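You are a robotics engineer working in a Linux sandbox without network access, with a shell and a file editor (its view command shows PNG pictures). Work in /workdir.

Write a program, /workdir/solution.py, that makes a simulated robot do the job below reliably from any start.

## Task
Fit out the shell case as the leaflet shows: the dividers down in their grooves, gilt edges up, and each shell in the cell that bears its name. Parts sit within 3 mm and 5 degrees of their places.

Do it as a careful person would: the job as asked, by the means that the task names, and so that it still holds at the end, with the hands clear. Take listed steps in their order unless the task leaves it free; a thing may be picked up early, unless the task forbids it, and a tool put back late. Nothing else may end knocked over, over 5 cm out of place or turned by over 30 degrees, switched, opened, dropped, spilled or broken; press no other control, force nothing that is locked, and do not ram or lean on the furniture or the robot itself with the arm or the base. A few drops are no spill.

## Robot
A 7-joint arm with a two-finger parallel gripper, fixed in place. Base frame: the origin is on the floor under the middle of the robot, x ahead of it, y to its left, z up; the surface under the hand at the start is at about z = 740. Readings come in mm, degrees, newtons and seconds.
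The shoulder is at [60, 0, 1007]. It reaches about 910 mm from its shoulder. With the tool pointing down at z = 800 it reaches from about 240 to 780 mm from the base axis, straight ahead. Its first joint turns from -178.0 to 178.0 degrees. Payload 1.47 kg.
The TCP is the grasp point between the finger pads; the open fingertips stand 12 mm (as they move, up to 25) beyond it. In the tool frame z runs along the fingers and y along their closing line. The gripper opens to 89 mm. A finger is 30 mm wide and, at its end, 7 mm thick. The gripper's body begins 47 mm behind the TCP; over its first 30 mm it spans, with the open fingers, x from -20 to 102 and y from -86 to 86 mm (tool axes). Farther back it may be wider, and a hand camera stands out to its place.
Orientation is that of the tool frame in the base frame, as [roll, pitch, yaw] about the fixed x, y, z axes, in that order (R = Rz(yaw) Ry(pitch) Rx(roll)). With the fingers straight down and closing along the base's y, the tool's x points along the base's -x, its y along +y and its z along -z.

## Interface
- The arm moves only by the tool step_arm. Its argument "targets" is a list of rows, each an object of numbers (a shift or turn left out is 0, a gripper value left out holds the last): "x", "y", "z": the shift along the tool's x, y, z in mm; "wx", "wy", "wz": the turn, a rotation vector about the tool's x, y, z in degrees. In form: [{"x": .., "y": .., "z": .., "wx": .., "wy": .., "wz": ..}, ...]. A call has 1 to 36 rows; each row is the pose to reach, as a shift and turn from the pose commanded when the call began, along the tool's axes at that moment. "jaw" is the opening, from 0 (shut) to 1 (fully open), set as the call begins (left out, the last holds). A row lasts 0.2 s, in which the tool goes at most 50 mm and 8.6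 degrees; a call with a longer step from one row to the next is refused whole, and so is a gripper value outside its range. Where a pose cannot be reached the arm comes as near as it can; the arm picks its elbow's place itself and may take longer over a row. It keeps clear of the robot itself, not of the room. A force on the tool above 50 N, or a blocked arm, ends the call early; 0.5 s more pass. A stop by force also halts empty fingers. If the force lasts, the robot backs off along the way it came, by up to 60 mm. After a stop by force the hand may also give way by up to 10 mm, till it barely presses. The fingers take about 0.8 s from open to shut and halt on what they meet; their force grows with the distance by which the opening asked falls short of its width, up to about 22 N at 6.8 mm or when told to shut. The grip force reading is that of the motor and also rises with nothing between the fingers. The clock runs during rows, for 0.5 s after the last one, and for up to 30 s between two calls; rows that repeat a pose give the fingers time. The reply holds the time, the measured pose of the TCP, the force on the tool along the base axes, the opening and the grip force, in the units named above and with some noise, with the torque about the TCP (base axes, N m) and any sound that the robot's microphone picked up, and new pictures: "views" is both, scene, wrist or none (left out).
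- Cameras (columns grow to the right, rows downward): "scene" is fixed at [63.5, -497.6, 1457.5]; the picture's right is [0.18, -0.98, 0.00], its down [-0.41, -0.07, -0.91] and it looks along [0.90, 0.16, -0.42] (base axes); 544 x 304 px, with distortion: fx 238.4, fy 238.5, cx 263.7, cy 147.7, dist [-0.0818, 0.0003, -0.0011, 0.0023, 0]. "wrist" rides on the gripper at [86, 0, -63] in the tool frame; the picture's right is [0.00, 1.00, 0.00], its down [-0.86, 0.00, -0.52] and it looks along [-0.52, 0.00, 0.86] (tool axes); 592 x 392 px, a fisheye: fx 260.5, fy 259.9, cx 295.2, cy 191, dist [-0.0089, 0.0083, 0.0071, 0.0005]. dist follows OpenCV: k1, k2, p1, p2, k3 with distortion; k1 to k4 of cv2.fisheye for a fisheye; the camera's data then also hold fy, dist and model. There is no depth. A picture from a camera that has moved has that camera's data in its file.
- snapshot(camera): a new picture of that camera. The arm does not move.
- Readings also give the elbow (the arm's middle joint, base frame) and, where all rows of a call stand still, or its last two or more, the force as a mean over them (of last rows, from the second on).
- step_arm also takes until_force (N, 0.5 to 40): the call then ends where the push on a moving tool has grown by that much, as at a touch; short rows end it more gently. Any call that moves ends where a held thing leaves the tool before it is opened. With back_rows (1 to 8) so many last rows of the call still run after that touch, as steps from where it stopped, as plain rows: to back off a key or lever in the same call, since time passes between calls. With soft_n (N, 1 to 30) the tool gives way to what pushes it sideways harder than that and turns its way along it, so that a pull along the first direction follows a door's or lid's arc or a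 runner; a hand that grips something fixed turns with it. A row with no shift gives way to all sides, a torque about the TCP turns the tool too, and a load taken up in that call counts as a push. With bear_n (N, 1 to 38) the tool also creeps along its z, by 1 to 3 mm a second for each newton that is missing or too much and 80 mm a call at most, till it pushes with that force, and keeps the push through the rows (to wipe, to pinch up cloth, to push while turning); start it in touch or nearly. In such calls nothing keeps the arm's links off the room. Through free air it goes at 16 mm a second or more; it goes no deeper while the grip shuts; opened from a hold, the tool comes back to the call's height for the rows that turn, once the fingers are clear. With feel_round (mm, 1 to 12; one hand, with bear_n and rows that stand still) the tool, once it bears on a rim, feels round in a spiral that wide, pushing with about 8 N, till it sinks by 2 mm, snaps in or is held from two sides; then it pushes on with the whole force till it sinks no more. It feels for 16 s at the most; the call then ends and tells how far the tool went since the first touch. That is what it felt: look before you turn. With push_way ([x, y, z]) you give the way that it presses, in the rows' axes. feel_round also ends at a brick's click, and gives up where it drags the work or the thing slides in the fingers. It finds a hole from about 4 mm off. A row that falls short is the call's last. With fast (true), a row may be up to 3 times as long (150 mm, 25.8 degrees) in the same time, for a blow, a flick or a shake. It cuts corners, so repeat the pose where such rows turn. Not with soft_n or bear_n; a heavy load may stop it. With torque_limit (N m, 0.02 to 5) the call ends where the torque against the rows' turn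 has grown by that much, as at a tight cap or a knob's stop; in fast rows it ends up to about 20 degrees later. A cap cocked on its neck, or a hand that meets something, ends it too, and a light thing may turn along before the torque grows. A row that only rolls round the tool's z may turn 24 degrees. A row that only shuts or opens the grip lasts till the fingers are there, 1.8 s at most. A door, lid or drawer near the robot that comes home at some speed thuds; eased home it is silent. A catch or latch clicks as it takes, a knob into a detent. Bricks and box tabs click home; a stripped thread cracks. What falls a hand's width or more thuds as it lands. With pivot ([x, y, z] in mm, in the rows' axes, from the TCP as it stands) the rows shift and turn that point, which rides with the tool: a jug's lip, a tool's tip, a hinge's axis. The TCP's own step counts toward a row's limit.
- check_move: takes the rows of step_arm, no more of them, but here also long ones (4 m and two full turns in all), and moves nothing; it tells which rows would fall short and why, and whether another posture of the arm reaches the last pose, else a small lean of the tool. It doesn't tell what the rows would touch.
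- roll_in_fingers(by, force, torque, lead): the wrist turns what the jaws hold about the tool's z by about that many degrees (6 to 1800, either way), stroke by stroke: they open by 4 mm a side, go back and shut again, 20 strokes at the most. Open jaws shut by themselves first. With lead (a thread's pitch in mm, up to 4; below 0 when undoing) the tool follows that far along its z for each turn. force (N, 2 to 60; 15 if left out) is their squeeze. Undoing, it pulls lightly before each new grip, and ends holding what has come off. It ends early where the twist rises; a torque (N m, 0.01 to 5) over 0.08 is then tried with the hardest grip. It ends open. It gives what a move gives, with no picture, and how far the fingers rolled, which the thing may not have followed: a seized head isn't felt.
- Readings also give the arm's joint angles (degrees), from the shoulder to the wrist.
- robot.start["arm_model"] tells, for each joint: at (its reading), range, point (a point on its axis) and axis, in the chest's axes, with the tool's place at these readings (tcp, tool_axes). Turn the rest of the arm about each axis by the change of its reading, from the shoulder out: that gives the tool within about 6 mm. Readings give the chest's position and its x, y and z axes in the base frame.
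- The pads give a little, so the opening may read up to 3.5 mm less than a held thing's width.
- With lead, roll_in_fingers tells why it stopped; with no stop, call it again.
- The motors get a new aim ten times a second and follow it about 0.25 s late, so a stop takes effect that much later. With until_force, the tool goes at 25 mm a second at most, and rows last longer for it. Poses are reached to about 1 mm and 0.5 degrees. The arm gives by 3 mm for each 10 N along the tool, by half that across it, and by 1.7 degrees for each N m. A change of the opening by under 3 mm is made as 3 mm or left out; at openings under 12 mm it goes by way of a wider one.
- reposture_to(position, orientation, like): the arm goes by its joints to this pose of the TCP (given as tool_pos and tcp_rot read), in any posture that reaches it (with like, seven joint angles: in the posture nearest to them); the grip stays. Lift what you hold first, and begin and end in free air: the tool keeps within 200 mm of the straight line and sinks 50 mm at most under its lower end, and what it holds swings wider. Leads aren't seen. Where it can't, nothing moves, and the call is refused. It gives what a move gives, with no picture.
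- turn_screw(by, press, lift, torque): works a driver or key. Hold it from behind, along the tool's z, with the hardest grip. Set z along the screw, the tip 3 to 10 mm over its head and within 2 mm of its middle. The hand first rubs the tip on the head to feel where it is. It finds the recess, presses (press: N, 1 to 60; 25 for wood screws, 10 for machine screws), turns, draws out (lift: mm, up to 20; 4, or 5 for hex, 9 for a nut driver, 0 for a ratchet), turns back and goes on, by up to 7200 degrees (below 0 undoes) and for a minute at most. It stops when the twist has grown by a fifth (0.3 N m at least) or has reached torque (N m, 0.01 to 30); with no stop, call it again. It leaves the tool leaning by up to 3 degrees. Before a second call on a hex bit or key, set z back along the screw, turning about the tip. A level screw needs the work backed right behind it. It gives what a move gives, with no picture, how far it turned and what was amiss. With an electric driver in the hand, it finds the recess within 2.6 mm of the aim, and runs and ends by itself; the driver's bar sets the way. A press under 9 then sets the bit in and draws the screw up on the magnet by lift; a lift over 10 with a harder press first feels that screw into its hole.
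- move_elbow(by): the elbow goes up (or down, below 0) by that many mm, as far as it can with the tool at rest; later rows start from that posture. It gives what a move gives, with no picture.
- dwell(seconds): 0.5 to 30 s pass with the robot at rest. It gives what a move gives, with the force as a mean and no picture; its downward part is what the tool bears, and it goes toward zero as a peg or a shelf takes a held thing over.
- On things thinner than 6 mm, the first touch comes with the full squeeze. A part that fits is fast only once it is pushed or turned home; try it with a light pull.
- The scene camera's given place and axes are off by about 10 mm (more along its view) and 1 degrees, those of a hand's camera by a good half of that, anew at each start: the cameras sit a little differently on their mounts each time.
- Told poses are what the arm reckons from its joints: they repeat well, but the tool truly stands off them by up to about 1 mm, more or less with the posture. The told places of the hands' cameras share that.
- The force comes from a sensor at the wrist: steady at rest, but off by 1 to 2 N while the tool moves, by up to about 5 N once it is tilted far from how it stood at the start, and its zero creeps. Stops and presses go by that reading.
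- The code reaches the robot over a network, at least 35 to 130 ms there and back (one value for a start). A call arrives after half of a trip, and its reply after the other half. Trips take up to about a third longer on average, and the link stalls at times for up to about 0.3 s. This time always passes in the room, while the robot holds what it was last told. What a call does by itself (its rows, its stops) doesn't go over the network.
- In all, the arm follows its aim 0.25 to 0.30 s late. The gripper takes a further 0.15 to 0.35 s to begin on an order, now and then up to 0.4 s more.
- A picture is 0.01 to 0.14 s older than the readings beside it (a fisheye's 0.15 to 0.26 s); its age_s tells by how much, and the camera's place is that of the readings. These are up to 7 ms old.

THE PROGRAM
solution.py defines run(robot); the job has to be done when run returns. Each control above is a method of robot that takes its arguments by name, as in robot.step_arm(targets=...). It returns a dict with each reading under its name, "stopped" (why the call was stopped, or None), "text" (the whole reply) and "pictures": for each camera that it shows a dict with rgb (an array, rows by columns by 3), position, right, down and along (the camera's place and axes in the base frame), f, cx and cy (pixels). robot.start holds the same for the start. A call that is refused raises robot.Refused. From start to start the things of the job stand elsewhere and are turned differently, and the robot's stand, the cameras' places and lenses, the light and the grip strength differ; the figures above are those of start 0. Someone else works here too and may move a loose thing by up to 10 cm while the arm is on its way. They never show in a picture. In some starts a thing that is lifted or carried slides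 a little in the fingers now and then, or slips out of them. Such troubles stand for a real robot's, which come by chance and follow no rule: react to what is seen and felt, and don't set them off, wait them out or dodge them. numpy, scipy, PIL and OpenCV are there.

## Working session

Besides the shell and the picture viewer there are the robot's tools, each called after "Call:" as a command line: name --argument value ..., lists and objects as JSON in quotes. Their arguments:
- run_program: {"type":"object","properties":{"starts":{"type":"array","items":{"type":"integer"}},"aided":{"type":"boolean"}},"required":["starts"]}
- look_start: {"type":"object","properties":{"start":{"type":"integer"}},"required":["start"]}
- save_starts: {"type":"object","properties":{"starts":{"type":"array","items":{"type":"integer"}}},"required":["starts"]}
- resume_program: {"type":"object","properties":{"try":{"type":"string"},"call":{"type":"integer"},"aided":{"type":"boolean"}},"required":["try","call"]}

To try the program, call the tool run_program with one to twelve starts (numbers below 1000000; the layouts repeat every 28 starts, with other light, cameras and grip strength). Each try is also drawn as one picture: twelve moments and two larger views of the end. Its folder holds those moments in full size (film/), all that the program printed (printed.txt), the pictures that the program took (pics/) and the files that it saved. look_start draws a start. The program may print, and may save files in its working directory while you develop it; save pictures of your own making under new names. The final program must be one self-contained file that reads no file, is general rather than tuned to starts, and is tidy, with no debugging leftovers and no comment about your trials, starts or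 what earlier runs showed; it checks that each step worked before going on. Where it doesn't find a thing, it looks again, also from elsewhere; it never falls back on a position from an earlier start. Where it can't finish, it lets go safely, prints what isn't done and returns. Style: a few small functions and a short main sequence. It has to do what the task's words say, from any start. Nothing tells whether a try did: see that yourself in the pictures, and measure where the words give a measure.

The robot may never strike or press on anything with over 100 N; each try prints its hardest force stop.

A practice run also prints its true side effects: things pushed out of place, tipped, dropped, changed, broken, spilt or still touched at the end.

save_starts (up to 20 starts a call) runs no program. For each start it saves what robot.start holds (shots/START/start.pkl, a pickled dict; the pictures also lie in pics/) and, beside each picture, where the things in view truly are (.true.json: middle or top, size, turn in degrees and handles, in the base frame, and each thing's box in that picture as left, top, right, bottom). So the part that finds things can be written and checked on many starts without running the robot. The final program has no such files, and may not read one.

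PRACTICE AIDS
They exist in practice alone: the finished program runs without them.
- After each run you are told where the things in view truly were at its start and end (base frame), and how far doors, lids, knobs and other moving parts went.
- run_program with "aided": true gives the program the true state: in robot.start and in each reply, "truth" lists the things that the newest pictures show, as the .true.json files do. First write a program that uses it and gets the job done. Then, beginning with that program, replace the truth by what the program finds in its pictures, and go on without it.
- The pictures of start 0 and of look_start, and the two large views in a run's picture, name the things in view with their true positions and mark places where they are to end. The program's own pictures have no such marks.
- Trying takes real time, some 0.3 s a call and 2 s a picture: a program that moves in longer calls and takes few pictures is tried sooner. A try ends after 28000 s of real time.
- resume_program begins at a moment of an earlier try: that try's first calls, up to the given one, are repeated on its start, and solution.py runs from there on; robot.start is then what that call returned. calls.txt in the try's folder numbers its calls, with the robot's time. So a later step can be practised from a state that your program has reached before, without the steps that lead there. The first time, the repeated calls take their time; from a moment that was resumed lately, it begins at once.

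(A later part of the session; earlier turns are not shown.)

```bash
cd /workdir && cat src/a_core.py src/b_fit.py
```

```text
"""Fit out the shell case: long dividers, short dividers, then the nine shells.

Lengths are in mm and angles in degrees. A pose is [x, y, z, yaw, pitch, roll]; for the tool,
yaw is the heading of its camera side, and pitch and roll lean the fingers ahead and to the left.
"""
import collections
import copy
import itertools

import cv2
import numpy as np
from scipy import ndimage, optimize
from scipy.spatial.transform import Rotation

TABLE = 740.0
SHOULDER = np.array([60.0, 0.0, 1007.0])
FULL_GAP = 89.0
TEAL, WHITE = np.float32([86, 130, 130]), 265
UP = np.array([0.0, 0.0, 1.0, 0.0, 0.0, 0.0])


class Trouble(Exception):
    """A step did not work as planned."""


# ---------------------------------------------------------------- geometry

def wrap(angle, period=360.0):
    return (angle + period / 2) % period - period / 2


def heading(angle):
    return np.array([np.cos(np.radians(angle)), np.sin(np.radians(angle))])


def bearing(vector):
    return np.degrees(np.arctan2(vector[1], vector[0]))


def azimuth(point):
    return bearing(point[:2] - SHOULDER[:2])


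def distance(a, b):
    return np.hypot(a[0] - b[0], a[1] - b[1])


def unit(vectors):
    return vectors / np.linalg.norm(vectors, axis=-1, keepdims=True)


def pose_of(x, y, z, yaw=0.0, pitch=0.0, roll=0.0):
    return np.array([x, y, z, yaw, pitch, roll], float)


def axes(pose):
    return Rotation.from_euler("ZYX", [pose[3], -pose[4], pose[5]], degrees=True).as_matrix()


def tool_axes(pose):
    return axes(pose) * [1, -1, -1]


def to_world(pose, points):
    return np.asarray(points) @ axes(pose).T + pose[:3]


def to_local(pose, points):
    return (np.asarray(points) - pose[:3]) @ axes(pose)


def pose_from(position, frame, near=0.0):
    """The pose with these axes; of the yaws that are full turns apart, the one nearest to near."""
    yaw, pitch, roll = Rotation.from_matrix(frame).as_euler("ZYX", degrees=True)
    return pose_of(*position, near + wrap(yaw - near), -pitch, roll)


def compose(a, b):
    """The pose b, given in the frame a, as a pose in the frame that a is given in."""
    return pose_from(to_world(a, b[:3]), axes(a) @ axes(b), a[3] + b[3])


def inverse(pose):
    return pose_from(to_local(pose, np.zeros(3)), axes(pose).T, -pose[3])


def relative(frame, pose):
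    return compose(inverse(frame), pose)


def moved(pose, ahead=0.0, left=0.0, up=0.0, turn=0.0):
    """The pose shifted level along and across its heading, raised and turned."""
    shift = ahead * heading(pose[3]) + left * heading(pose[3] + 90)
    return pose + pose_of(*shift, up, turn)


def turned_about(pose, pivot, angle):
    return compose(pose_of(*pivot[:2], 0, angle), pose - pose_of(*pivot[:2], 0))


def aligned(pose, yaw):
    """The pose, or the same turned end for end, whichever heads nearer to the yaw."""
    turn = yaw + wrap(pose[3] - yaw, 180) - pose[3]
    return moved(pose, turn=turn) * np.r_[1, 1, 1, 1, [heading(turn)[0]] * 2]


def unwound(pose):
    """The same tool pose, with the yaw that keeps the last joint nearest to its middle."""
    return pose + pose_of(0, 0, 0, azimuth(pose) + wrap(pose[3] - azimuth(pose)) - pose[3])


def tip_length(gap):
    """How far the fingertips stand beyond the TCP; they swing on links of 55 mm."""
    return np.sqrt(55.0 ** 2 - ((gap - 18) / 2) ** 2) - 29.7


def reachable(pose, spare=0.0):
    """Whether the arm takes this tool pose, elbow up and clear of its limits, with some to spare."""
    frame = tool_axes(pose)
    fingers = frame[:, 2]
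    flange = pose[:3] - 247 * fingers - SHOULDER
    forearm = unit(flange)
    for _ in range(4):
        offset = unit(forearm - (forearm @ fingers) * fingers)
        wrist = flange - 76 * offset
        span, out = np.linalg.norm(wrist), np.hypot(*wrist[:2])
        bend = np.arccos(np.clip((span ** 2 + 351.2 ** 2 - 297.7 ** 2) / (702.4 * span), -1, 1))
        slope = np.arctan2(wrist[2], out) - bend - np.radians(12.7)
        forearm = np.r_[wrist[:2] / out * np.cos(slope), np.sin(slope)]
    near = azimuth(pose) - pose[3]
    last_joint = near + wrap(-bearing(offset @ frame) - near)
    return (160 + spare < span < 642 - spare and out > 115 + spare and abs(last_joint) < 162
            and forearm @ fingers < np.cos(np.radians(14 + spare)) and offset @ flange > 0)


# ---------------------------------------------------------------- pictures

def balanced(rgb):
    """The picture with its exposure and colour cast evened out on the teal table.

    The camera flattens its highlights, so these change less than the darker values.
    """
    red, green, blue = rgb.transpose(2, 0, 1)
    table = (green > 40) & (green > 1.2 * red) & (np.abs(blue - green) < 0.14 * green)
    if table.sum() < 2000:
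        return rgb
    gain = np.log(1 - TEAL / WHITE) / np.log(1 - np.median(rgb[table], axis=0) / WHITE)
    return WHITE * (1 - (1 - rgb / WHITE) ** gain)


class View:
    """A picture of the hand camera; mount is the camera's pose in the tool's frame."""

    def __init__(self, reply, mount):
        self.data = reply["pictures"]["wrist"]
        self.rgb = balanced(self.data["rgb"].astype(np.float32))
        self.tool, self.gap = measured_pose(reply), reply["finger_gap"]
        self.remount(mount)

    def remount(self, mount):
        camera = compose(self.tool, mount)
        self.mount, self.position, self.frame = mount, camera[:3], axes(camera)

    def project(self, points):
        local = (points - self.position) @ self.frame
        radius = np.hypot(local[..., 0], local[..., 1]) + 1e-9
        angle = np.arctan2(radius, local[..., 2])
        scale = angle * np.polyval([*self.data["dist"][::-1], 1], angle ** 2) / radius
        focal, middle = [self.data["f"], self.data["fy"]], [self.data["cx"], self.data["cy"]]
        return local[..., :2] * scale[..., None] * focal + middle

    def sees(self, points):
        """Which points lie inside the picture and not behind the hand."""
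        pixels = self.project(points)
        height, width = self.rgb.shape[:2]
        inside = (pixels[..., 1] > 3) & (pixels[..., 1] < height - 58)
        inside &= np.hypot(pixels[..., 0] - width / 2, pixels[..., 1] - height / 2) < 0.47 * width
        eye = to_local(self.tool, self.position)
        ray = to_local(self.tool, points) - eye
        for front in (17.0, -17.0):
            part = (front - eye[0]) / np.minimum(ray[..., :1], -1e-6)
            hit = eye + ray * part
            side, above_tip = np.abs(hit[..., 1]) - self.gap / 2, hit[..., 2] + tip_length(self.gap)
            inside &= ~((part[..., 0] < 1) & (above_tip > -3) & (side > -5)
                        & (side < np.where(above_tip > 36, 60, 16)))
        return inside

    def colours(self, points):
        return sample(self.rgb, self.project(points))


def sample(image, pixels):
    pixels = pixels.astype(np.float32)
    return cv2.remap(image, pixels[..., 0], pixels[..., 1], cv2.INTER_LINEAR)


def grid(pose, half_x, half_y, step):
    """A raster of points in the pose's plane; columns run along its x, rows along its y."""
    x, y = np.meshgrid(np.arange(-half_x, half_x + step / 2, step),
                       np.arange(-half_y, half_y + step / 2, step))
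    return to_world(pose, np.dstack([x, y, 0 * x]))


# ---------------------------------------------------------------- the arm

def measured_pose(reply):
    frame = Rotation.from_euler("xyz", reply["tcp_rot"], degrees=True).as_matrix() * [1, -1, -1]
    place = np.array(reply["tool_pos"])
    return pose_from(place, frame, azimuth(place) - reply["joint angles"][6])


def told_mount(reply):
    camera = reply["pictures"]["wrist"]
    frame = np.array([camera[key] for key in ("right", "down", "along")]).T
    return relative(measured_pose(reply), pose_from(camera["position"], frame))


class Arm:
    """Moves the tool to poses in the base frame; aim is the pose last commanded."""

    def __init__(self, robot):
        self.robot, self.reply = robot, robot.start
        self.aim, self.mount = self.pose, told_mount(self.reply)

    @property
    def pose(self):
        return measured_pose(self.reply)

    @property
    def gap(self):
        return self.reply["finger_gap"]

    @property
    def force(self):
        return np.array(self.reply["force"])

    @property
    def holding(self):
        return self.gap > 3 and self.reply["grip_force"] > 8

    def follow(self, poses, **options):
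        """Run the poses as the rows of one call. True if the call was stopped early."""
        frame, rows = tool_axes(self.aim), []
        for pose in poses:
            turn = Rotation.from_matrix(frame.T @ tool_axes(pose)).as_rotvec(degrees=True)
            shift = (pose - self.aim)[:3] @ frame
            rows.append(dict(zip(("x", "y", "z", "wx", "wy", "wz"), np.r_[shift, turn].tolist())))
        self.reply = self.robot.step_arm(targets=rows, **options)
        stopped = self.reply["stopped"] is not None
        way = np.concatenate([np.linspace(*row, 50) for row in zip([self.aim, *poses], poses)])
        self.aim = way[np.linalg.norm(way - self.pose, axis=1).argmin() if stopped else -1]
        if np.any(np.abs(self.pose - self.aim) > [6, 6, 6, 3, 3, 3]):
            self.aim, stopped = self.pose, True
        elif "bear_n" in options:
            self.aim = self.pose
        return stopped

    def slide(self, goal, step=40.0, **options):
        """Go straight to the goal, by at most step a row. True if stopped on the way."""
        change = goal - self.aim
        count = max(np.linalg.norm(change[:3]) / step, np.abs(change[3:]).sum() / 8, 1)
        poses = np.linspace(self.aim, goal, int(np.ceil(count)) + 1)[1:]
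        return any(self.follow(poses[i:i + 20], **options) for i in range(0, len(poses), 20))

    def go(self, goal, step=40.0, **options):
        if self.slide(goal, step, **options):
            raise Trouble(f"the arm stopped on its way: {self.reply['stopped']}")

    def feel_down(self, goal, beyond, force=3.0):
        """Come down on the goal, or up to beyond it. Gives how far over it something was met."""
        for height, step in ((5, 3), (-beyond, 1.5)):
            if self.aim[2] > goal[2] + height:
                if self.slide(goal + height * UP, step, until_force=force):
                    break
        return self.pose[2] - goal[2]

    def take_stock(self):
        """In free air, bring the aim in line with the pose; small differences are partly noise."""
        error = self.pose - self.aim
        self.aim = self.aim + error * np.where(np.abs(error) > 1.8, 1, 0.3)

    def open_to(self, gap, pose=None):
        poses = [self.aim if pose is None else pose] * 2
        self.follow(poses, jaw=float(np.clip(gap / FULL_GAP, 0, 1)))

    def straighten(self):
        """Take the present pose anew with the elbow up, in line with the shoulder and the hand."""
        way = azimuth(self.aim)
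        like = [way, 10, 0, 120, 0, 50, wrap(way - self.aim[3])]
        try:
            self.reply = self.robot.reposture_to(position=self.reply["tool_pos"],
                                                 orientation=self.reply["tcp_rot"],
                                                 like=np.float64(like).tolist())
        except self.robot.Refused:
            return
        self.aim = self.pose

    def look(self):
        self.follow([self.aim] * 2, views="wrist")
        return View(self.reply, self.mount)


# ---------------------------------------------------------------- finding things by colour

def tint(rgb):
    """Red over green, blue over green and brightness, all as logarithms."""
    red, green, blue = np.moveaxis(np.log(rgb + 12), -1, 0)
    return np.stack([red - green, blue - green, (red + green + blue) / 3], axis=-1)


def paint(usual, spread):
    """A function that tells how like this tint a colour is, from 0 to 1."""
    return lambda rgb: np.exp(-0.5 * np.sum(((tint(rgb) - usual) / spread) ** 2, axis=-1))


CLOTH = paint((-0.38, 0.00, 4.8), (0.12, 0.08, 1.0))
FELT = paint((-0.37, 0.29, 4.8), (0.16, 0.11, 1.0))
ROSEWOOD = paint((0.42, -0.15, 4.2), (0.22, 0.12, 0.7))
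PAPER = paint((-0.03, -0.02, 5.3), (0.10, 0.08, 0.5))


def gold(rgb):
    return np.clip((np.minimum(rgb[..., 0], rgb[..., 1]) - rgb[..., 2] - 38) / 44, 0, 1)


def patch(half_x, half_y, x=0.0, y=0.0, step=2.0):
    return grid(pose_of(x, y, 0), half_x, half_y, step).reshape(-1, 3)


def border(half_x, half_y):
    return np.concatenate([patch(half_x, 0, y=side * half_y) for side in (-1, 1)]
                          + [patch(0, half_y, x=side * half_x) for side in (-1, 1)])


def everywhere(points):
    return True


def search(view, pattern, area, half, step, turns, allowed=everywhere, telling=everywhere):
    """Where in the area a pattern of (paint, weight, spots) shows best; gives score and pose.

    Allowed tells where its middle may lie, and telling which points of the view count.
    """
    margin = int(max(np.linalg.norm(spots, axis=1).max() for *_, spots in pattern) / step) + 1
    points = grid(area, half[0] + margin * step, half[1] + margin * step, step)
    colours, seen = view.colours(points), view.sees(points) & telling(points)
    maps = {like: np.float32(like(colours) * seen) for like in {part[0] for part in pattern}}
    middles = points[margin:-margin, margin:-margin]
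    wanted = allowed(middles)
    found = []
    for turn in turns:
        kernels = {like: np.zeros((2 * margin + 1,) * 2, np.float32) for like in maps}
        for like, weight, spots in pattern:
            cells = np.rint(to_world(pose_of(0, 0, 0, turn), spots) / step).astype(int) + margin
            np.add.at(kernels[like], (cells[:, 1], cells[:, 0]), weight / len(spots))
        scores = wanted * sum(cv2.matchTemplate(maps[p], kernels[p], cv2.TM_CCORR) for p in maps)
        best = np.unravel_index(scores.argmax(), scores.shape)
        found.append((scores[best], pose_of(*middles[best], area[3] + turn)))
    return best_of(found)


def best_of(scored):
    return max(scored, key=lambda item: item[0])


# ---------------------------------------------------------------- measuring things by their edges

def edge(start, end, across, channel, spacing=4.0):
    """Rows of [point, direction, across, channel]; the colour channel rises across the edge."""
    start, end = np.array(start, float), np.array(end, float)
    points = np.linspace(start, end, max(int(np.linalg.norm(end - start) / spacing) + 1, 3))
    return np.array([[point, unit(end - start), across, channel] for point in points])


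def trace(view, pose, edges, reach):
    """Look within reach (pixels) of each edge point; gives edges, pixels found and normals."""
    points = to_world(pose, edges[:, 0])
    pixels = view.project(points)
    along, across = (view.project(points + edges[:, i] @ axes(pose).T) - pixels for i in (1, 2))
    normals = unit(along)[:, ::-1] * [1, -1]
    normals *= np.sign(np.sum(normals * across, axis=1, keepdims=True))
    steps = np.arange(-reach - 3, reach + 3.1, 0.5)
    lines = pixels[:, None] + normals[:, None] * steps[:, None]
    profiles = np.einsum("nkc,nc->nk", sample(view.rgb, lines), edges[:, 3])
    rise = ndimage.gaussian_filter1d(profiles, 1.8, order=1)[:, 5:-5]
    peak = rise[:, 1:-1].argmax(axis=1) + 1
    before, top, after = (rise[np.arange(len(peak)), peak + i] for i in (-1, 0, 1))
    found = view.sees(points) & (top > 1.2) & (top >= np.maximum(before, after))
    shift = steps[peak + 5] + 0.25 * (before - after) / np.minimum(before - 2 * top + after, -1e-6)
    return edges[found], (pixels + normals * shift[:, None])[found], normals[found]


def fit(views, model, pose, freedom, reaches=(14, 6, 3), loose_mount=False):
    """Fit the model's edges to the views; gives the share that fits, and the pose.

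    Freedom is how far each value of the pose may be off, along the pose's own axes. Blur may shift
    all gilt edges alike. The share is the smaller of those for edges that face along x and along y.
    """
    scale = np.r_[freedom, np.array([6, 6, 8, 1, 1, 1]) * loose_mount]
    mount, change = views[0].mount, np.zeros(13)

    def placed(change):
        for view in views:
            view.remount(compose(mount, (change[:12] * scale)[6:]))
        return compose(pose, (change[:12] * scale)[:6])

    def misses(change):
        place = placed(change)
        return np.concatenate([
            np.sum((view.project(to_world(place, found[:, 0])) - pixels) * normals, axis=1)
            + 0.3 * change[12] * np.trunc(found[:, 3, 2])
            for view, (found, pixels, normals) in zip(views, traces)])

    def count(edges):
        return np.bincount(np.abs(edges[:, 2, :2]).argmax(axis=1), minlength=2)

    place = pose
    for reach in reaches:
        edges = [model(to_local(place, view.position)) for view in views]
        traces = [trace(view, place, rows, reach) for view, rows in zip(views, edges)]
        change = optimize.least_squares(lambda c: np.r_[misses(c) * 6 / reach, c], change,
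                                        loss="soft_l1" if reach > 4 else "cauchy", xtol=1e-4).x
        place = placed(change)
    in_view = sum(count(e[view.sees(to_world(place, e[:, 0]))]) for view, e in zip(views, edges))
    fitting = count(np.concatenate([found for found, *_ in traces])[np.abs(misses(change)) < 1])
    return (fitting / np.maximum(in_view, 3)).min(), place
```

```bash
cd /workdir && cat src/e_shellsee.py src/f_shellmove.py
```

```text
# ---------------------------------------------------------------- the shells

def arc(half_x, half_y, angles, x=0.0, y=0.0):
    return heading(np.array(angles)).T * [half_x, half_y] + [x, y]


def mirrored(*half):
    return np.r_[half, np.array(half[::-1]) * [1, -1]]


def fivefold(*points):
    return np.concatenate([np.array(points) @ [heading(a), heading(a + 90)] for a in range(0, 360, 72)])


class Shell:
    """A kind of shell, in the frame in which the leaflet shows it.

    Level is the height of its outline. Where the outline fits in several turns, the light marks
    (or dark ones, with a contrast of -1) tell them apart.
    """

    def __init__(self, name, cell, colour, height, level, outline, turns=1, marks=(), contrast=1):
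        self.name, self.cell, self.height, self.level = name, CELL * cell, height, level
        self.turns, self.marks, self.contrast = turns, np.array(marks), contrast
        self.colour = np.float32(colour)
        ring = np.r_[outline, outline[:1]]
        along = np.r_[0, np.cumsum(np.linalg.norm(np.diff(ring, axis=0), axis=1))]
        steps = np.linspace(0, along[-1], 80, endpoint=False)
        self.outline = np.c_[tuple(np.interp(steps, along, ring[:, i]) for i in (0, 1)) + (0 * steps,)]
        self.inward = unit(np.cross(UP[:3], np.gradient(self.outline, axis=0)))
        self.inward *= -np.sign(np.sum(self.inward * self.outline))
        length, width = np.ptp(self.outline[:, :2], axis=0)
        self.slender, self.wide = length > 1.3 * width, width > 48
        self.facet = -5.7 * (name == "whelk")
        self.holds = np.array((0, 180) if self.slender else (90, 270)) + self.facet
        self.waist = -13 if name == "turret" else -99
        self.rolls = name in ("whelk", "turret", "olive")
        self.paint = paint(tint(self.colour), (0.12 + 0.2 * (name == "starfish"), 0.13, 0.6))

    def upset(self):
        """The shell as it may show after a fall: its rim on top, in the colours of either side."""
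        other = copy.copy(self)
        belly = paint(tint(np.float32(BELLIES.get(self.name, self.colour))), (0.1, 0.08, 0.5))
        other.paint = lambda rgb: np.maximum(self.paint(rgb), belly(rgb))
        other.level, other.turns = self.height, 1
        return other

    def pattern(self, like):
        body = np.concatenate([self.outline * size for size in (0.3, 0.55, 0.7, 0.85)])
        return [(like, 1, body), (like, -0.7, self.outline - 4 * self.inward)]

    def against(self, ground):
        """A function that tells the shell (1) from this ground (0), in light or shadow."""
        way = unit(self.colour - (self.colour @ unit(ground)) * unit(ground))
        full = min(0.7 * unit(self.colour) @ way, 0.28)
        return lambda rgb: np.clip(rgb @ way / (np.linalg.norm(rgb, axis=-1) + 20) / full, 0, 1)


Sighting = collections.namedtuple("Sighting", "score share size pose")
BELLIES = {"cockle": (205, 203, 175), "cowrie": (135, 119, 106)}
ROUND = range(0, 360, 10)
SHELLS = [
    Shell("scallop", (-1, 1), (220, 148, 160), 15, 2, mirrored(
        (24.3, 14.7), (18, 15), (15.3, 13), (2, 27.3), (-6, 26.8), (-13.7, 23.3), (-20.2, 16.3),
        (-23.7, 8), (-24.5, 1))[:, ::-1]),
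    Shell("whelk", (0, 1), (205, 142, 80), 27, 13, mirrored(
        (-29.3, 0.7), (-12, 6.7), (3.5, 14), (12.5, 15), (16, 11), (20, 10), (29.3, 0.5))),
    Shell("cockle", (1, 1), (165, 149, 111), 19, 3, arc(21.9, 23.9, ROUND), 360, np.concatenate(
        [arc(21.8 * f, 23.9 * f, np.arange(2.2, 360, 12), y=10.7 * (1 - f))
         for f in np.arange(0.35, 0.83, 0.05)])),
    Shell("cowrie", (-1, 0), (88, 58, 44), 20, 8, mirrored(
        (-23.7, 3), (-21, 8.5), (-15.3, 12.7), (-7, 15.3), (2, 15), (13.3, 12), (19.3, 8), (23.8, 2)),
        2, [(-19.3, 5.3), (8.5, 9), (8.4, 0), (-15.2, 6.7), (13.8, 7.1), (-1.9, 6.5), (-7.9, -1.9)]),
    Shell("starfish", (0, 0), (155, 42, 32), 14, 2.5, fivefold((27.5, 0), (21.3, 4), (10.2, 7.4), (10.4, 19)),
          5, [(-13.9, 11.6), (14.1, 0.4), (4.5, -8.1), (-12.4, 5.8), (8.2, -1.9), (-0.7, 8.1), (8.8, -16.4)]),
    Shell("moon snail", (1, 0), (160, 176, 190), 21, 6, arc(19.9, 19.9, ROUND), 360, np.r_[
        arc(15.2, 15.2, range(85, 167, 4)), arc(10.1, 10.1, range(230, 358, 8), x=1.9)], -1),
    Shell("turret", (-1, -1), (210, 203, 128), 18, 9, mirrored(
        (-31.5, 1), (-30.3, 3.3), (-26.5, 5.3), (-23.5, 9.3), (-20.5, 10.3), (18, 3.5), (31.5, 0.7))),
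    Shell("urchin", (0, -1), (135, 172, 128), 22, 8, arc(20.9, 20.9, ROUND), 360, np.r_[
        fivefold(*np.concatenate([arc(r, r, (3, 21)) for r in (11, 15)])),
        [(14.9, 11.1), (-0.7, -18.9), (18.4, -3.7), (1.6, 7.7), (-5.1, -17.2), (11.7, -6.9),
         (-14.4, -7.2), (7, 11.6)]]),
    Shell("olive", (1, -1), (122, 100, 165), 20, 10, mirrored(
        (-25.8, 1), (-24.3, 3.7), (-16.7, 8), (-3.5, 10.5), (8, 11), (15.7, 9), (18.5, 5), (25.8, 0.5))),
]


def ground_colour(view, pose):
    around = view.colours(grid(pose, 36, 36, 3)).reshape(-1, 3)
    return np.average(around, axis=0, weights=CLOTH(around) + FELT(around) + 1e-9)


def settle(view, shell, solid, pose, telling):
    """Lay the outline on the edge of the solid patch; gives the share that fits, size and pose."""
    soft = cv2.GaussianBlur(solid(view.colours(grid(pose, 44, 44, 0.5))), (0, 0), 2.6)
    outline = shell.outline[telling(to_world(pose, shell.outline - 2 * shell.inward))]

    def misses(change):
        places = to_world(pose_of(*change[:2], 0, change[2]), outline * (1 + change[3] / 25))
        return np.r_[ndimage.map_coordinates(soft, (places[:, 1::-1].T + 44) * 2, order=1) - 0.6,
                     change / 50]

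    best = optimize.least_squares(misses, np.zeros(4), loss="cauchy", f_scale=0.12)
    share = np.sum(np.abs(best.fun[:-4]) < 0.17) / max(len(outline), 50)
    return share, 1 + best.x[3] / 25, moved(pose, *best.x[:2], turn=best.x[2])


def turn_by_marks(view, shell, pose):
    """Of the turns that the outline allows, the one in which the shell's marks show best."""
    dome = grid(np.zeros(6), 32, 32, 0.25)
    bulge = 1 - np.sum((dome[..., :2] / shell.outline[:, :2].max(axis=0)) ** 2, axis=-1)
    dome[..., 2] = (shell.height - shell.level) * np.sqrt(np.maximum(bulge, 0))
    shade = np.log(view.colours(to_world(pose, dome))[..., 1] + 12)
    detail = cv2.GaussianBlur(shade, (0, 0), 1.5) - cv2.GaussianBlur(shade, (0, 0), 8)
    turns = np.arange(0, 360, 360 / shell.turns)
    marks = np.stack([shell.marks @ [heading(turn), heading(turn + 90)] for turn in turns])
    scores = [shell.contrast * sample(detail, (marks + shift[:2] + 32) * 4).mean(axis=1)
              for shift in patch(0.3, 0.3, step=0.3)]
    return moved(pose, turn=turns[np.max(scores, axis=0).argmax()])


def measure_shell(view, shell, near, case):
    """How well the shell's colour and outline show near there, its apparent size and its pose.

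    Both near and the pose are at the height of what the shell lies on.
    """
    def telling(points):
        return against_ground(view, case, points)

    score, pose = search(view, shell.pattern(shell.paint), near + shell.level * UP, (16, 16), 2,
                         range(0, 360, 15), telling=telling)
    solid = shell.against(ground_colour(view, pose))
    rims = [(solid, side, shell.outline + 1.5 * side * shell.inward) for side in (1, -1)]
    pose = search(view, shell.pattern(solid) + rims, pose, (10, 10), 0.5, range(0, 360, 4),
                  telling=telling)[1]
    share, size, pose = settle(view, shell, solid, pose, telling)
    if shell.turns > 1:
        pose = turn_by_marks(view, shell, pose)
    return Sighting(score, share, size, pose - shell.level * UP)


def spot_shell(view, shell, case, shunned):
    """Where the shell's colour shows best, on the cloth or in the case, away from shunned places."""
    def best_in(area, half, inside, extra):
        def allowed(points):
            apart = [np.hypot(*np.moveaxis(points - pose[:3], -1, 0)[:2]) > 18 for pose in shunned]
            return np.all([in_case(case, points) == inside, *apart], axis=0)

        return search(view, shell.pattern(shell.paint) + extra, area - 20 * UP, half, 3,
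                      range(0, 360 // shell.turns, 20), allowed,
                      lambda points: against_ground(view, case, points))

    outside, spot = best_in(*WHOLE_TABLE, False, [(CLOTH, 0.5, border(38, 38))])
    return best_of([(outside - 0.45, spot), best_in(case, INSIDE, True, [])])


def speckles(view, shell, pose):
    """The fine pattern on the back of a shell that is round like a barrel."""
    back = grid(np.zeros(6), 20, 8, 0.4)
    bulge = np.sqrt(np.maximum(shell.level ** 2 - back[..., 1] ** 2, 0))
    back[..., 2] = shell.level + bulge * (1 - (back[..., 0] / 32) ** 2)
    shade = np.log(view.colours(to_world(pose, back))[..., 1] + 12)
    detail = cv2.GaussianBlur(shade, (0, 0), 1) - cv2.GaussianBlur(shade, (0, 0), 2.5)
    detail -= detail.mean(axis=1, keepdims=True)
    return np.tanh(detail / np.abs(detail).mean())


def silhouette(bench, view, shell, near):
    """The points that the shell covers as seen from above, however it lies; none if it is absent."""
    points = grid(near + 12 * UP, 70, 70, 1)
    colours, telling = view.colours(points), against_ground(view, bench.case, points)
    like = shell.paint(colours)
    solid = shell.against(ground_colour(view, near))(colours) > 0.6
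    solid &= telling & (CLOTH(colours) + FELT(colours) < 0.3)
    solid &= (np.abs(to_local(bench.rack_middle, points)[..., :2]) > RACK).any(axis=-1)
    for other, pose in bench.shells.items():
        if other.name != shell.name:
            foreign = (distance(points.T, pose).T < 38) & (other.paint(colours) > like)
            solid, like = solid & ~foreign, like * ~foreign
    heart = ndimage.gaussian_filter(like * telling, 4) * (distance(points.T, near).T < 22)
    if heart.max() < 0.3:
        return np.zeros((0, 3))
    away = ndimage.distance_transform_edt(heart < heart.max())
    core = (ndimage.distance_transform_edt(solid) > 4.5) & (away < 24) | (away < 3)
    likely = (solid & (PAPER(colours) < 0.1) | (like > 0.3)) & (away < 36)
    labels = np.select([core, likely, away < 48], [cv2.GC_FGD, cv2.GC_PR_FGD, cv2.GC_PR_BGD])
    shades = np.clip((tint(colours) - [0, 0, 4.2]) * [90, 90, 40] + 128, 0, 255)
    labels = cv2.grabCut(np.uint8(shades), np.uint8(labels), None, None, None, 2,
                         cv2.GC_INIT_WITH_MASK)[0]
    parts = ndimage.label(ndimage.binary_opening(labels % 2, np.ones((3, 3))))[0]
    return points[parts == parts[away == 0].max()]


def lengthwise(cover, height):
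    """The pose midway between the ends of these points, heading toward the thicker end."""
    middle = cover.mean(axis=0)
    axis = pose_of(*middle[:2], height, bearing(np.linalg.svd(cover - middle, False)[2][0]))
    along = to_local(axis, cover)[:, 0]
    return moved(axis, (along.min() + along.max()) / 2, turn=180 * (np.mean(along ** 3) > 0))


# ---------------------------------------------------------------- moving the shells

LAY = -4.0
PLAY = 1.6


def shell_place(case, shell, lay=LAY):
    """Where the leaflet shows the shell: in the middle of its cell, a little below the name."""
    middle = (shell.outline.min(axis=0) + shell.outline.max(axis=0)) / 2
    return compose(case, pose_of(shell.cell[0] - middle[0], shell.cell[1] + lay, FLOOR - RIM))


class Grip:
    """A hold on a shell: the tool's pose in the shell's frame, with the tips on the ground.

    A slender shell that is taken askew turns square to the fingers as they close.
    """

    def __init__(self, shell, turn, pitch):
        square = pose_of(0, 0, 0, 180 * round(turn / 180) + shell.facet if shell.slender else turn)
        spots = to_local(square, shell.outline[shell.outline[:, 0] > shell.waist])
        touches = [spots[side > side.max() - 0.2] for side in (-spots[:, 1], spots[:, 1])]
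        forked = any(np.diff(np.sort(touch[:, 0])).max(initial=0) > 10 for touch in touches)
        right, left = (touch.mean(axis=0) for touch in touches)
        spread, (ahead, aside, _) = abs(left[0] - right[0]), (left + right) / 2
        behind = min(shell.level / np.tan(np.radians(2 * pitch + 0.01)), 15)
        slack = max(min(behind - 8 - spread / 2, abs(ahead)), 0)
        if shell.waist > -30:
            ahead, slack = (shell.waist + 15) * heading(square[3])[0], 0
        middle = moved(square, ahead - slack * np.sign(ahead), aside, turn=turn - square[3])
        spots = to_local(middle, shell.outline)
        self.middle, self.skew, self.width = middle, abs(turn - square[3]), left[1] - right[1]
        self.span = 2 * np.abs(spots[np.abs(spots[:, 0]) < 22, 1]).max()
        self.square = spread < 1.5 and not forked
        self.sound = self.skew <= 54 and spread <= 2 * behind + 3 and not (forked and pitch)
        self.pose = compose(moved(middle, -behind) + pose_of(0, 0, 0, 0, pitch),
                            pose_of(15, 0, tip_length(self.width)))

    def on(self, pose):
        return unwound(compose(pose, self.pose))


def first_clear(start, end, gap, obstacles, margin=0.5):
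    """The first pose on the way from start to end at which the hand is clear; or None."""
    poses = np.linspace(start, end, int(2 * np.linalg.norm((end - start)[:3])) + 2)
    return next((pose for pose in poses if clearance(pose, gap, obstacles) > margin), None)


def surroundings(bench, shell):
    """Everything that the hand has to keep off while it handles this shell."""
    others = [box(pose, *np.abs(other.outline[:, :2]).max(axis=0) + 1, pose[2] - TABLE + other.height)
              for other, pose in bench.shells.items() if other is not shell and (
                  not in_case(bench.case, pose[:3]) or distance(pose, bench.shells[shell]) > 35)]
    return walls(bench.case) + others + [box(bench.rack_middle, *RACK, 15)]


def opening(bench, shell, pose, grip):
    """How wide the fingers can be as they come down for this grip; None if they cannot come."""
    tool, obstacles = grip.on(pose), surroundings(bench, shell)
    if all(bench.allows(tool + up * UP, grip.span + 10) for up in (0, 50)):
        for room in (10, 7, 4):
            if all(clearance(tool + up * UP, grip.span + room, obstacles) > room / 5 - 0.7
                   for up in (0, 15, 30)):
                return grip.span + room
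    return None


def entry(bench, shell, grip):
    """The lowest tool pose in the shell's cell at which the fingers can let go; or None."""
    tool = grip.on(shell_place(bench.case, shell, -1 if shell.slender else -2.5))
    tool = first_clear(tool, tool + (30 if shell.wide else 0) * UP, grip.width + PLAY,
                       walls(bench.case), 0.3)
    if tool is not None and all(bench.allows(tool + up * UP, grip.width) for up in (0, 40)):
        return tool
    return None


def direct_grip(bench, shell, pose):
    """A grip that takes the shell from this pose straight to its place; or None."""
    for pitch in (0, 10, 20):
        grips = [Grip(shell, turn, pitch) for turn in shell.holds]
        grips = [grip for grip in grips if grip.sound and opening(bench, shell, pose, grip)
                 and entry(bench, shell, grip) is not None]
        if grips:
            return min(grips, key=lambda grip: abs(wrap(grip.on(pose)[3] - azimuth(pose))))
    return None


def spare_grips(bench, shell, pose):
    """All grips that can take the shell from this pose, the surest first."""
    grips = [(pitch, Grip(shell, turn, pitch))
             for turn in range(0, 360, 18) for pitch in range(0, 51, 10)]
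    grips.sort(key=lambda item: item[0] + 1.5 * item[1].skew + np.random.random())
    return (grip for _, grip in grips if grip.sound and opening(bench, shell, pose, grip))


def grasp(bench, shell, tool, gap, width):
    """Feel for the ground on both sides of the shell, and grip it."""
    arm, shorter = bench.arm, (tip_length(width) - tip_length(gap)) * np.cos(np.radians(tool[4]))
    arm.open_to(gap)
    bench.travel(tool + 35 * UP, RIM + 40)
    ground = arm.feel_down(tool - shorter * UP, 3)
    if ground > 2:
        raise Trouble(f"the fingers came down on something by the {shell.name}")
    arm.go(tool + (ground - (1 if tool[4] > 5 else 0.3)) * UP)
    close_on(bench, width - 9, f"the {shell.name}")
    bench.in_hand = shell
    dbg('  took', shell.name, 'pitch', round(tool[4]), 'w', round(width, 1), 'open', round(gap, 1), 'gap', arm.gap, 'ground', round(ground, 1), arm.reply['force'])


def take_shell(bench, shell, pose, grip):
    """Grip the shell, and lift it over the case's rim."""
    grasp(bench, shell, grip.on(pose), opening(bench, shell, pose, grip), grip.width)
    bench.arm.go(grip.on(pose) + 48 * UP, 10)
    if not bench.arm.holding:
        raise Trouble(f"the {shell.name} slipped out")


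def come_free(arm, rest):
    """Withdraw from a cell, but not while a finger leans on a divider and would lift it."""
    for _ in range(3):
        push = (arm.force - rest) @ axes(arm.aim)[:, 1]
        if abs(push) < 0.8:
            break
        dbg('  unload', round(push, 1), arm.reply['grip_force'])
        arm.slide(moved(arm.aim, left=0.5 * np.sign(push)))
    withdraw(arm)


def lay_in_cell(bench, shell, grip):
    """Lay the held shell in its place, or let it go as low over it as the fingers fit."""
    arm = bench.arm
    DROP_SHELL(bench, shell, grip)
    for _ in range(2):
        bench.travel(grip.on(shell_place(bench.case, shell)) + 42 * UP, 0)
        if sees_case(bench, arm.look()):
            break
        find_case(bench)
    tool, place = entry(bench, shell, grip), grip.on(shell_place(bench.case, shell))
    if tool is None:
        raise Trouble(f"the cell of the {shell.name} is out of reach")
    arm.go(np.r_[tool[:2], place[2] + 36, tool[3:]])
    rest, height = arm.force, arm.feel_down(tool, 0 if shell.wide else 3)
    dbg('  laid', 'drop', round(tool[2] - place[2], 1), 'met', round(height, 1), arm.reply['force'], arm.gap)
    if height > 5 or not arm.holding:
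        raise Trouble(f"the {shell.name} does not go into its cell")
    tool[2] = place[2] = arm.pose[2]
    nearest = first_clear(place, tool, arm.gap + PLAY, walls(bench.case), 0.1)
    if nearest is not None and not shell.wide:
        arm.go(nearest)
    bench.leave(shell_place(bench.case, shell))
    arm.open_to(arm.gap + PLAY + shell.wide)
    come_free(arm, rest)


def free_spots(bench, shell, near):
    """A few bare places on the table, well within reach, the nearest first."""
    view = bench.look_down(pose_of(*(SHOULDER[:2] + 480 * heading(azimuth(near))), 0), 280)
    spots = [pose_of(*(SHOULDER[:2] + out * heading(way)), TABLE)
             for out in range(360, 601, 40) for way in range(-50, 61, 5)]
    taken = [pose for other, pose in bench.shells.items() if other is not shell]
    found = []
    for spot in sorted(spots, key=lambda spot: distance(spot, near)):
        around = grid(spot, 45, 45, 5)
        if (all(distance(spot, pose) > 80 for pose in taken) and not in_case(bench.case, spot[:3], 70)
                and np.mean(CLOTH(view.colours(around)) * view.sees(around) > 0.3) > 0.97):
            found.append(spot)
    return found[:6] + found[6::7]


def restage(bench, shell, pose, suits):
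    """Lay the shell on a bare place, turned to suit the next step. False if no grip can take it."""
    grips = spare_grips(bench, shell, pose)
    first = next(grips, None)
    if first is None:
        return False
    places = [moved(spot, turn=pose[3] + turn) for spot in free_spots(bench, shell, pose)
              for turn in sorted(range(-180, 180, 30), key=abs)]
    for grip in itertools.chain([first], grips):
        for place in places:
            goal = moved(place, turn=-wrap(grip.pose[3] - shell.facet, 180) * shell.slender)
            if not opening(bench, shell, goal, grip):
                continue
            if all(suits(bench, shell, moved(place, turn=turn)) for turn in (-25, 0, 25)):
                take_shell(bench, shell, pose, grip)
                bench.travel(grip.on(goal) + 48 * UP, 0)
                set_down(bench, grip.on(goal), place)
                return True
            places = [other for other in places if other is not place]
    raise Trouble(f"there is no room on the table for the {shell.name}")


def set_down(bench, tool, place):
    """Lower the held shell till it touches the table, and let it go."""
    arm = bench.arm
    arm.feel_down(tool, 3)
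    bench.leave(place)
    arm.open_to(arm.gap + 8)
    withdraw(arm)


def pinches(bench, shell, pose, goal, pitch):
    """Ways to draw the shell to the goal by its flanks: worth, gap, width, first and last pose."""
    off, obstacles = relative(pose, goal), walls(bench.case)
    twist, shift = np.clip(wrap(off[3]), -30, 30), np.hypot(*off[:2])
    margin = 0.5 if shell.rolls else 1.3
    if shell.wide:
        goal, twist = moved(pose, *off[:2] * (1 + 1.2 / max(shift, 2))), twist + np.clip(twist / 2, -2, 2)
    for turn in shell.holds if shell.slender else range(0, 360, 18):
        grip = Grip(shell, turn, pitch)
        ends = [grip.on(pose), grip.on(np.r_[goal[:3], pose[3] + twist, 0, 0])]
        ends[1][3] = ends[0][3] + twist
        gap = next((gap for gap in np.arange(grip.width + 8, 5, -1)
                    if all(clearance(end, gap, obstacles) > margin for end in ends)), 0)
        if gap and all(bench.allows(end + up * UP, gap) for end in ends for up in (0, 40)):
            along = abs(heading(turn + 90) @ off[:2]) / max(shift, abs(twist), 1)
            yield min(gap / grip.width, 1.1) + 0.4 * along, gap, grip.width, *ends


def draw_shell(bench, shell, pose, goal, choice):
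    """Draw the shell to the goal in its cell: pinched, nudged, or pressed on where it is flat."""
    arm = bench.arm
    for pitch in (0, 10, 20):
        ways = sorted(pinches(bench, shell, pose, goal, pitch), key=lambda way: -way[0])[:4]
        if ways:
            break
    else:
        raise Trouble(f"the {shell.name} cannot be reached in its cell")
    _, gap, width, start, end = ways[choice % len(ways)]
    arm.open_to(gap)
    bench.travel(start + 32 * UP, RIM + 40)
    rest = arm.force
    arm.slide(start - 2 * UP, 1.5, until_force=2.5)
    height = arm.pose[2] - start[2]
    dbg('  draw', 'turn', round(wrap(start[3] - pose[3])), 'gap', round(gap, 1), round(width, 1), 'h', round(height, 1), arm.force - rest, arm.gap, 0 + (height < 8 and not shell.wide))
    if shell.wide or height > 0.75 * shell.height:
        arm.follow(np.linspace(start, end, 7)[[0, 0, 0, 1, 2, 3, 4, 5, 6]] + height * UP, bear_n=3)
    elif height < 8 or shell.rolls:
        down = (height - 0.5 if height > 2 else 0.5) * UP
        arm.open_to(min(gap, width - 2) - 4, start + down)
        arm.follow(np.linspace(start, end, 9)[1:] + down)
        arm.open_to(min(arm.gap + PLAY, gap))
    else:
        end = np.r_[end[:3] + 0.4 * unit(end[:3] - start[:3] + 1e-6), start[3:]]
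        arm.follow(np.linspace(start, end, 6)[[0, 1, 2, 3, 4, 5, 5]] + (height + 1) * UP)
    come_free(arm, rest)
```

```bash
cd /workdir && cat src/c_case.py
```

```text
# ---------------------------------------------------------------- the case and the leaflet

RIM, FLOOR = 774.0, 746.7
OUTSIDE, INSIDE = np.array([130.0, 112.0]), np.array([118.0, 100.0])
CELL = np.array([81.0, 69.0])
WHOLE_TABLE = pose_of(560, 80, RIM), (340, 660)
GILT = np.array([0.5, 0.5, -1])
LEVEL = np.array([10, 10, 0, 3, 0, 0])
CASE = [(FELT, 0.4, patch(96, 78, step=6)), (ROSEWOOD, 0.4, border(124, 106)),
        (CLOTH, 0.2, border(146, 128))]
LEAFLET = [(PAPER, 0.6, patch(2, 204, x=6)), (CLOTH, 0.4, patch(4, 204, x=-9)),
           (PAPER, -0.1, patch(2, 8, 6, 224)), (PAPER, -0.1, patch(2, 8, 6, -224))]


def case_edges(eye, divided=False):
    """The edges of the case's rim as seen from eye (origin on the rim), and of its gilt grid."""
    edges = []
    for axis, side in itertools.product((0, 1), (-1, 1)):
        out, along, pitch = np.eye(3)[axis] * side, np.eye(3)[1 - axis], CELL[1 - axis]
        lines = [(OUTSIDE[axis], (-1, eye @ out < OUTSIDE[axis], 0)), (INSIDE[axis], (1, 0, -0.5))]
        lines += [(CELL[axis] / 2 - 3 * face, face * GILT) for face in (-1, 1)] * divided
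        for (offset, channel), cell in itertools.product(lines, (-1, 0, 1)):
            middle, half = out * offset + along * pitch * cell, along * (pitch / 2 - 8)
            edges.append(edge(middle - half, middle + half, out, channel))
    return np.concatenate(edges)


def in_case(case, points, margin=0):
    return np.all(np.abs(to_local(case, points)[..., :2]) < OUTSIDE + margin, axis=-1)


def cell_middle(case, points):
    """The middle of the nearest cell, in the case's frame."""
    return np.clip(np.rint(to_local(case, points)[..., :2] / CELL), -1, 1) * CELL


def against_ground(view, case, points):
    """Which points the camera sees against the cloth or a cell's floor, not the case's wood."""
    rays = points - view.position
    ends = [view.position + rays * (z - view.position[2]) / rays[..., 2:] for z in (FLOOR, RIM)]
    middle = cell_middle(case, ends[0])
    in_cell = [np.abs(to_local(case, end)[..., :2] - middle) < CELL / 2 - 4 for end in ends]
    return np.all(in_cell, axis=(0, -1)) | ~(in_case(case, ends[0], 2) | in_case(case, ends[1], 2))


def label_score(view, case):
    """How white the strips are where the names stand, if the case reads this way round."""
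    strips = np.stack([patch(100, 3, y=row * CELL[1] + 25) for row in (-1, 0)])
    points = to_world(case - (RIM - FLOOR) * UP, strips)
    return np.sum(PAPER(view.colours(points)) * view.sees(points))


def spot_case(view):
    score, case = search(view, CASE, *WHOLE_TABLE, 5, range(0, 180, 4))
    return case if score > 0.4 else None


def spot_leaflet(view):
    """How well the leaflet shows, and the middle of its lower front edge, heading into it."""
    return search(view, LEAFLET, pose_of(820, 100, TABLE), (150, 450), 3, range(-30, 31, 2))


# ---------------------------------------------------------------- keeping clear

def box(pose, half_x, half_y, height):
    """An obstacle that stands on the table: the pose of its middle, and its half sizes."""
    return pose_of(*pose[:2], TABLE + height / 2, pose[3]), np.array([half_x, half_y, height / 2])


def over(obstacle, points):
    """Which points lie over the obstacle, or in it."""
    middle, half = obstacle
    return np.all(np.abs(to_local(middle, points)[..., :2]) < half[:2], axis=-1)


def hand_points(gap):
    """Points on the fingers, their links, the hand's body and its camera, in the tool's frame."""
    tip, inner = -tip_length(gap), gap / 2
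    blocks = [(np.linspace(-15, 15, 7), inner + np.array([0, 3.5, 7]), tip + np.arange(0, 37, 4)),
              ([-8, -3, 3, 8], [inner + 10.4, inner + 13.8], tip + np.arange(8, 37, 4)),
              ([-15, 0, 15], [inner + 14, inner + 24], [tip + 40]),
              ([-20, 0, 20], [0, inner + 20, inner + 42], [47, 85]),
              ([-40, 40], [0, 40], [80, 160, 240]), ([70, 104], [0, 22], [45, 85]),
              ([-85], [0, 25], [110, 190])]
    half = np.array([point for block in blocks for point in itertools.product(*block)])
    return np.r_[half, half * [1, -1, 1]]


def clearance(pose, gap, obstacles):
    """How near the hand comes to any of the obstacles; below zero it runs into one."""
    points, nearest = to_world(pose, hand_points(gap)), np.inf
    for middle, half in obstacles:
        beyond = np.abs(to_local(middle, points)) - half
        gaps = np.linalg.norm(np.maximum(beyond, 0), axis=1) + np.minimum(beyond.max(axis=1), 0)
        nearest = min(nearest, gaps.min())
    return nearest


def walls(case, divided=True):
    """The case's walls, and its dividers, as obstacles."""
    lines = [(124, 0, 6, 112), (0, 106, 130, 6), *[(40.5, 0, 3, 100), (0, 34.5, 118, 3)] * divided]
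    return [box(moved(case, x * side, y * side), half_x, half_y, RIM - TABLE)
            for x, y, half_x, half_y in lines for side in (-1, 1)]


def leaning_face(foot):
    """The leaflet as an obstacle, with some room to spare."""
    face = compose(foot + pose_of(0, 0, 0, 0, -25), pose_of(90, 0, 150))
    return face, np.array([100.0, 222.0, 170.0])


# ---------------------------------------------------------------- looking around

CRUISE = 850.0
SWERVES = sorted(itertools.product((0, 30, -30, 60, -60, -100, -150), (0, 0.5, 1)),
                 key=lambda swerve: abs(swerve[0]) + 140 * swerve[1])
STATIONS = [pose_of(*(SHOULDER[:2] + out * heading(way)), z, way, pitch)
            for way, out, z, pitch in ((45, 540, 990, 33), (10, 540, 990, 33), (-25, 540, 990, 33),
                                       (-40, 400, 980, 0), (0, 400, 980, 0), (40, 400, 980, 0))]


class Bench:
    """The arm, and where things were last seen."""

    def __init__(self, robot):
        self.arm = Arm(robot)
        self.case = self.leaflet = self.rack = self.rack_middle = None
        self.taken_at = self.left_at = self.in_hand = None
        self.stood, self.standing = None, []
        self.rack_turn, self.divided = 0, False
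        self.shells, self.fallen, self.backs = {}, set(), {}

    def move_case(self, case):
        """Note a new place of the case, and of the shells that lie in it."""
        for shell, pose in self.shells.items():
            if in_case(self.case, pose[:3]):
                self.shells[shell] = compose(case, relative(self.case, pose))
        self.case = case

    def leave(self, place):
        """Note where the shell in the hand is left; if it is gone already, it has fallen."""
        if not self.arm.holding:
            self.fallen.add(self.in_hand)
        self.shells[self.in_hand], self.in_hand = place, None

    def allows(self, pose, gap=FULL_GAP, spare=0.0):
        return reachable(pose, spare) and (
            self.leaflet is None or clearance(pose, gap, [leaning_face(self.leaflet)]) > 0)

    def route(self, start, goal):
        """Poses by way of which the tool crosses over: straight, swerving, or leaning less."""
        steps = np.linspace(0, 1, 6)[1:, None]
        for spare, (out, upright), part in itertools.product((8, 0), SWERVES, (0.25, 0)):
            vias = [start + t * (goal - start) for t in (part, 1 - part)]
            vias = [via + pose_of(*out * heading(azimuth(via)), 2 * upright * via[4], 0,
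                                  -upright * via[4]) for via in vias]
            legs = [(start, vias[0], 0), (*vias, spare), (goal, vias[1], 0)]
            if all(self.allows(pose, self.arm.gap, margin)
                   for a, b, margin in legs for pose in a + steps * (b - a)):
                return vias if out or upright else []
        return []

    def travel(self, goal, height):
        """Rise to the height, cross over, and go on to the goal."""
        arm = self.arm
        ends = [np.r_[p[:2], max(p[2], height), p[3:]] for p in (arm.aim, goal)]
        for pose in (ends[0], *self.route(*ends), ends[1], goal):
            if np.abs(pose - arm.aim).max() > 0.05:
                arm.go(pose)
        arm.take_stock()

    def look_from(self, pose):
        arm = self.arm
        joints = arm.reply["joint angles"]
        if not arm.holding and (abs(joints[2]) > 50 or joints[5] < 0):
            way = azimuth(arm.aim)
            arm.slide(np.r_[arm.aim[:2], max(arm.aim[2], CRUISE), arm.aim[3:]])
            arm.slide(pose_of(*(SHOULDER[:2] + 420 * heading(way)), 960, way))
            arm.straighten()
        try:
            self.travel(pose, CRUISE)
        except Trouble:
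            if arm.reply["stopped"]:
                raise
        return arm.look()

    def look_down(self, target, height, pitches=(25, 33, 15, 5), yaws=None):
        """Look with the camera at this height straight over the target, or as near as it gets."""
        yaws = azimuth(target) + np.array([0, 40, -40, 80, -80]) if yaws is None else yaws
        for back, yaw, pitch in itertools.product(range(0, 301, 20), yaws, pitches):
            pose = unwound(pose_of(*target[:2], TABLE + height, yaw, pitch))
            pose[:3] -= axes(pose) @ [86, 0, 63] + np.r_[back * heading(azimuth(target)), 0]
            if pose[2] > RIM + 35 and self.allows(pose):
                return self.look_from(pose)
        raise Trouble("there is no place to look from")

    def seek(self, what, spot, near=None, views=()):
        """Try spot on the views at hand, from over the last known place, then from all around."""
        close = (self.look_down(near, 260) for _ in range(near is not None))
        for view in itertools.chain(views, close, map(self.look_from, STATIONS)):
            found = spot(view)
            if found is not None:
                return found
        raise Trouble(f"{what} is not to be seen")


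def calibrate(bench):
    """Look at the case from all sides, for its place and the true mounting of the camera."""
    for _ in range(4):
        rough = bench.seek("the case", spot_case, bench.case, [bench.look_down(bench.case, 250)])
        views = [bench.look_down(rough, 250)]
        for turn, height, ahead, left in ((-120, 900, -10, 0), (-120, 835, -25, 0), (0, 835, -25, 0),
                                          (0, 880, -25, -140), (0, 920, 0, 0), (0, 880, -25, 140),
                                          (120, 900, -10, 0), (120, 835, -25, 0)):
            pose = moved(pose_of(*rough[:2], height, azimuth(rough) + turn), ahead, left)
            if bench.allows(pose):
                views.append(bench.look_from(pose))
        share, case = fit(views, case_edges, rough, LEVEL, (20, 10, 5, 3), loose_mount=True)
        bench.case = max((case, moved(case, turn=180)), key=lambda c: label_score(views[0], c))
        if share > 0.8:
            bench.arm.mount = views[0].mount
            return
    raise Trouble("the case cannot be measured")


def get_bearings(bench):
    views = []
    for pose in STATIONS:
        views.insert(0, bench.look_from(pose))
        score, foot = best_of(map(spot_leaflet, views))
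        if score > 0.9 - 0.08 * len(views) and len(views) > 1:
            break
    else:
        raise Trouble("the leaflet is not to be seen")
    bench.leaflet, bench.case = foot, bench.seek("the case", spot_case, views=views)
    calibrate(bench)


def sees_case(bench, view):
    """Measure the case anew in this view. False if it is not where it was."""
    share, case = fit([view], lambda eye: case_edges(eye, bench.divided), bench.case,
                      [10, 10, 2, 3, 0.5, 0.5])
    if share > 0.55:
        bench.move_case(pose_of(*case[:2], RIM, case[3]))
    return share > 0.55


def find_case(bench):
    """Look down on the case and measure it, wherever it stands now."""
    for _ in range(3):
        view = bench.look_down(bench.case, 230)
        if sees_case(bench, view):
            return view
        bench.move_case(aligned(bench.seek("the case", spot_case, bench.case, [view]), bench.case[3]))
    raise Trouble("the case cannot be measured")


def close_on(bench, gap, what):
    """Close the fingers to this gap, and check that they hold something."""
    bench.taken_at = bench.arm.aim
    bench.arm.open_to(gap)
    if not bench.arm.holding:
        raise Trouble(f"the fingers did not get {what}")


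def withdraw(arm):
    arm.slide(np.r_[arm.aim[:2], max(arm.aim[2], RIM + 40), arm.aim[3:]], 12)
    arm.take_stock()


def let_go(bench):
    """Set down whatever is held where it was taken from, and lift the hand clear."""
    arm = bench.arm
    try:
        if arm.holding:
            if distance(arm.aim, bench.taken_at) > 3:
                bench.travel(bench.taken_at + 50 * UP, CRUISE)
            arm.feel_down(bench.taken_at, 2)
    except Trouble:
        arm.feel_down(np.r_[arm.aim[:2], TABLE, arm.aim[3:]], 0)
    bench.left_at = arm.pose
    if bench.in_hand:
        bench.leave(pose_of(*arm.pose[:2], TABLE))
    if arm.holding:
        arm.open_to(arm.gap + 5)
    withdraw(arm)
```

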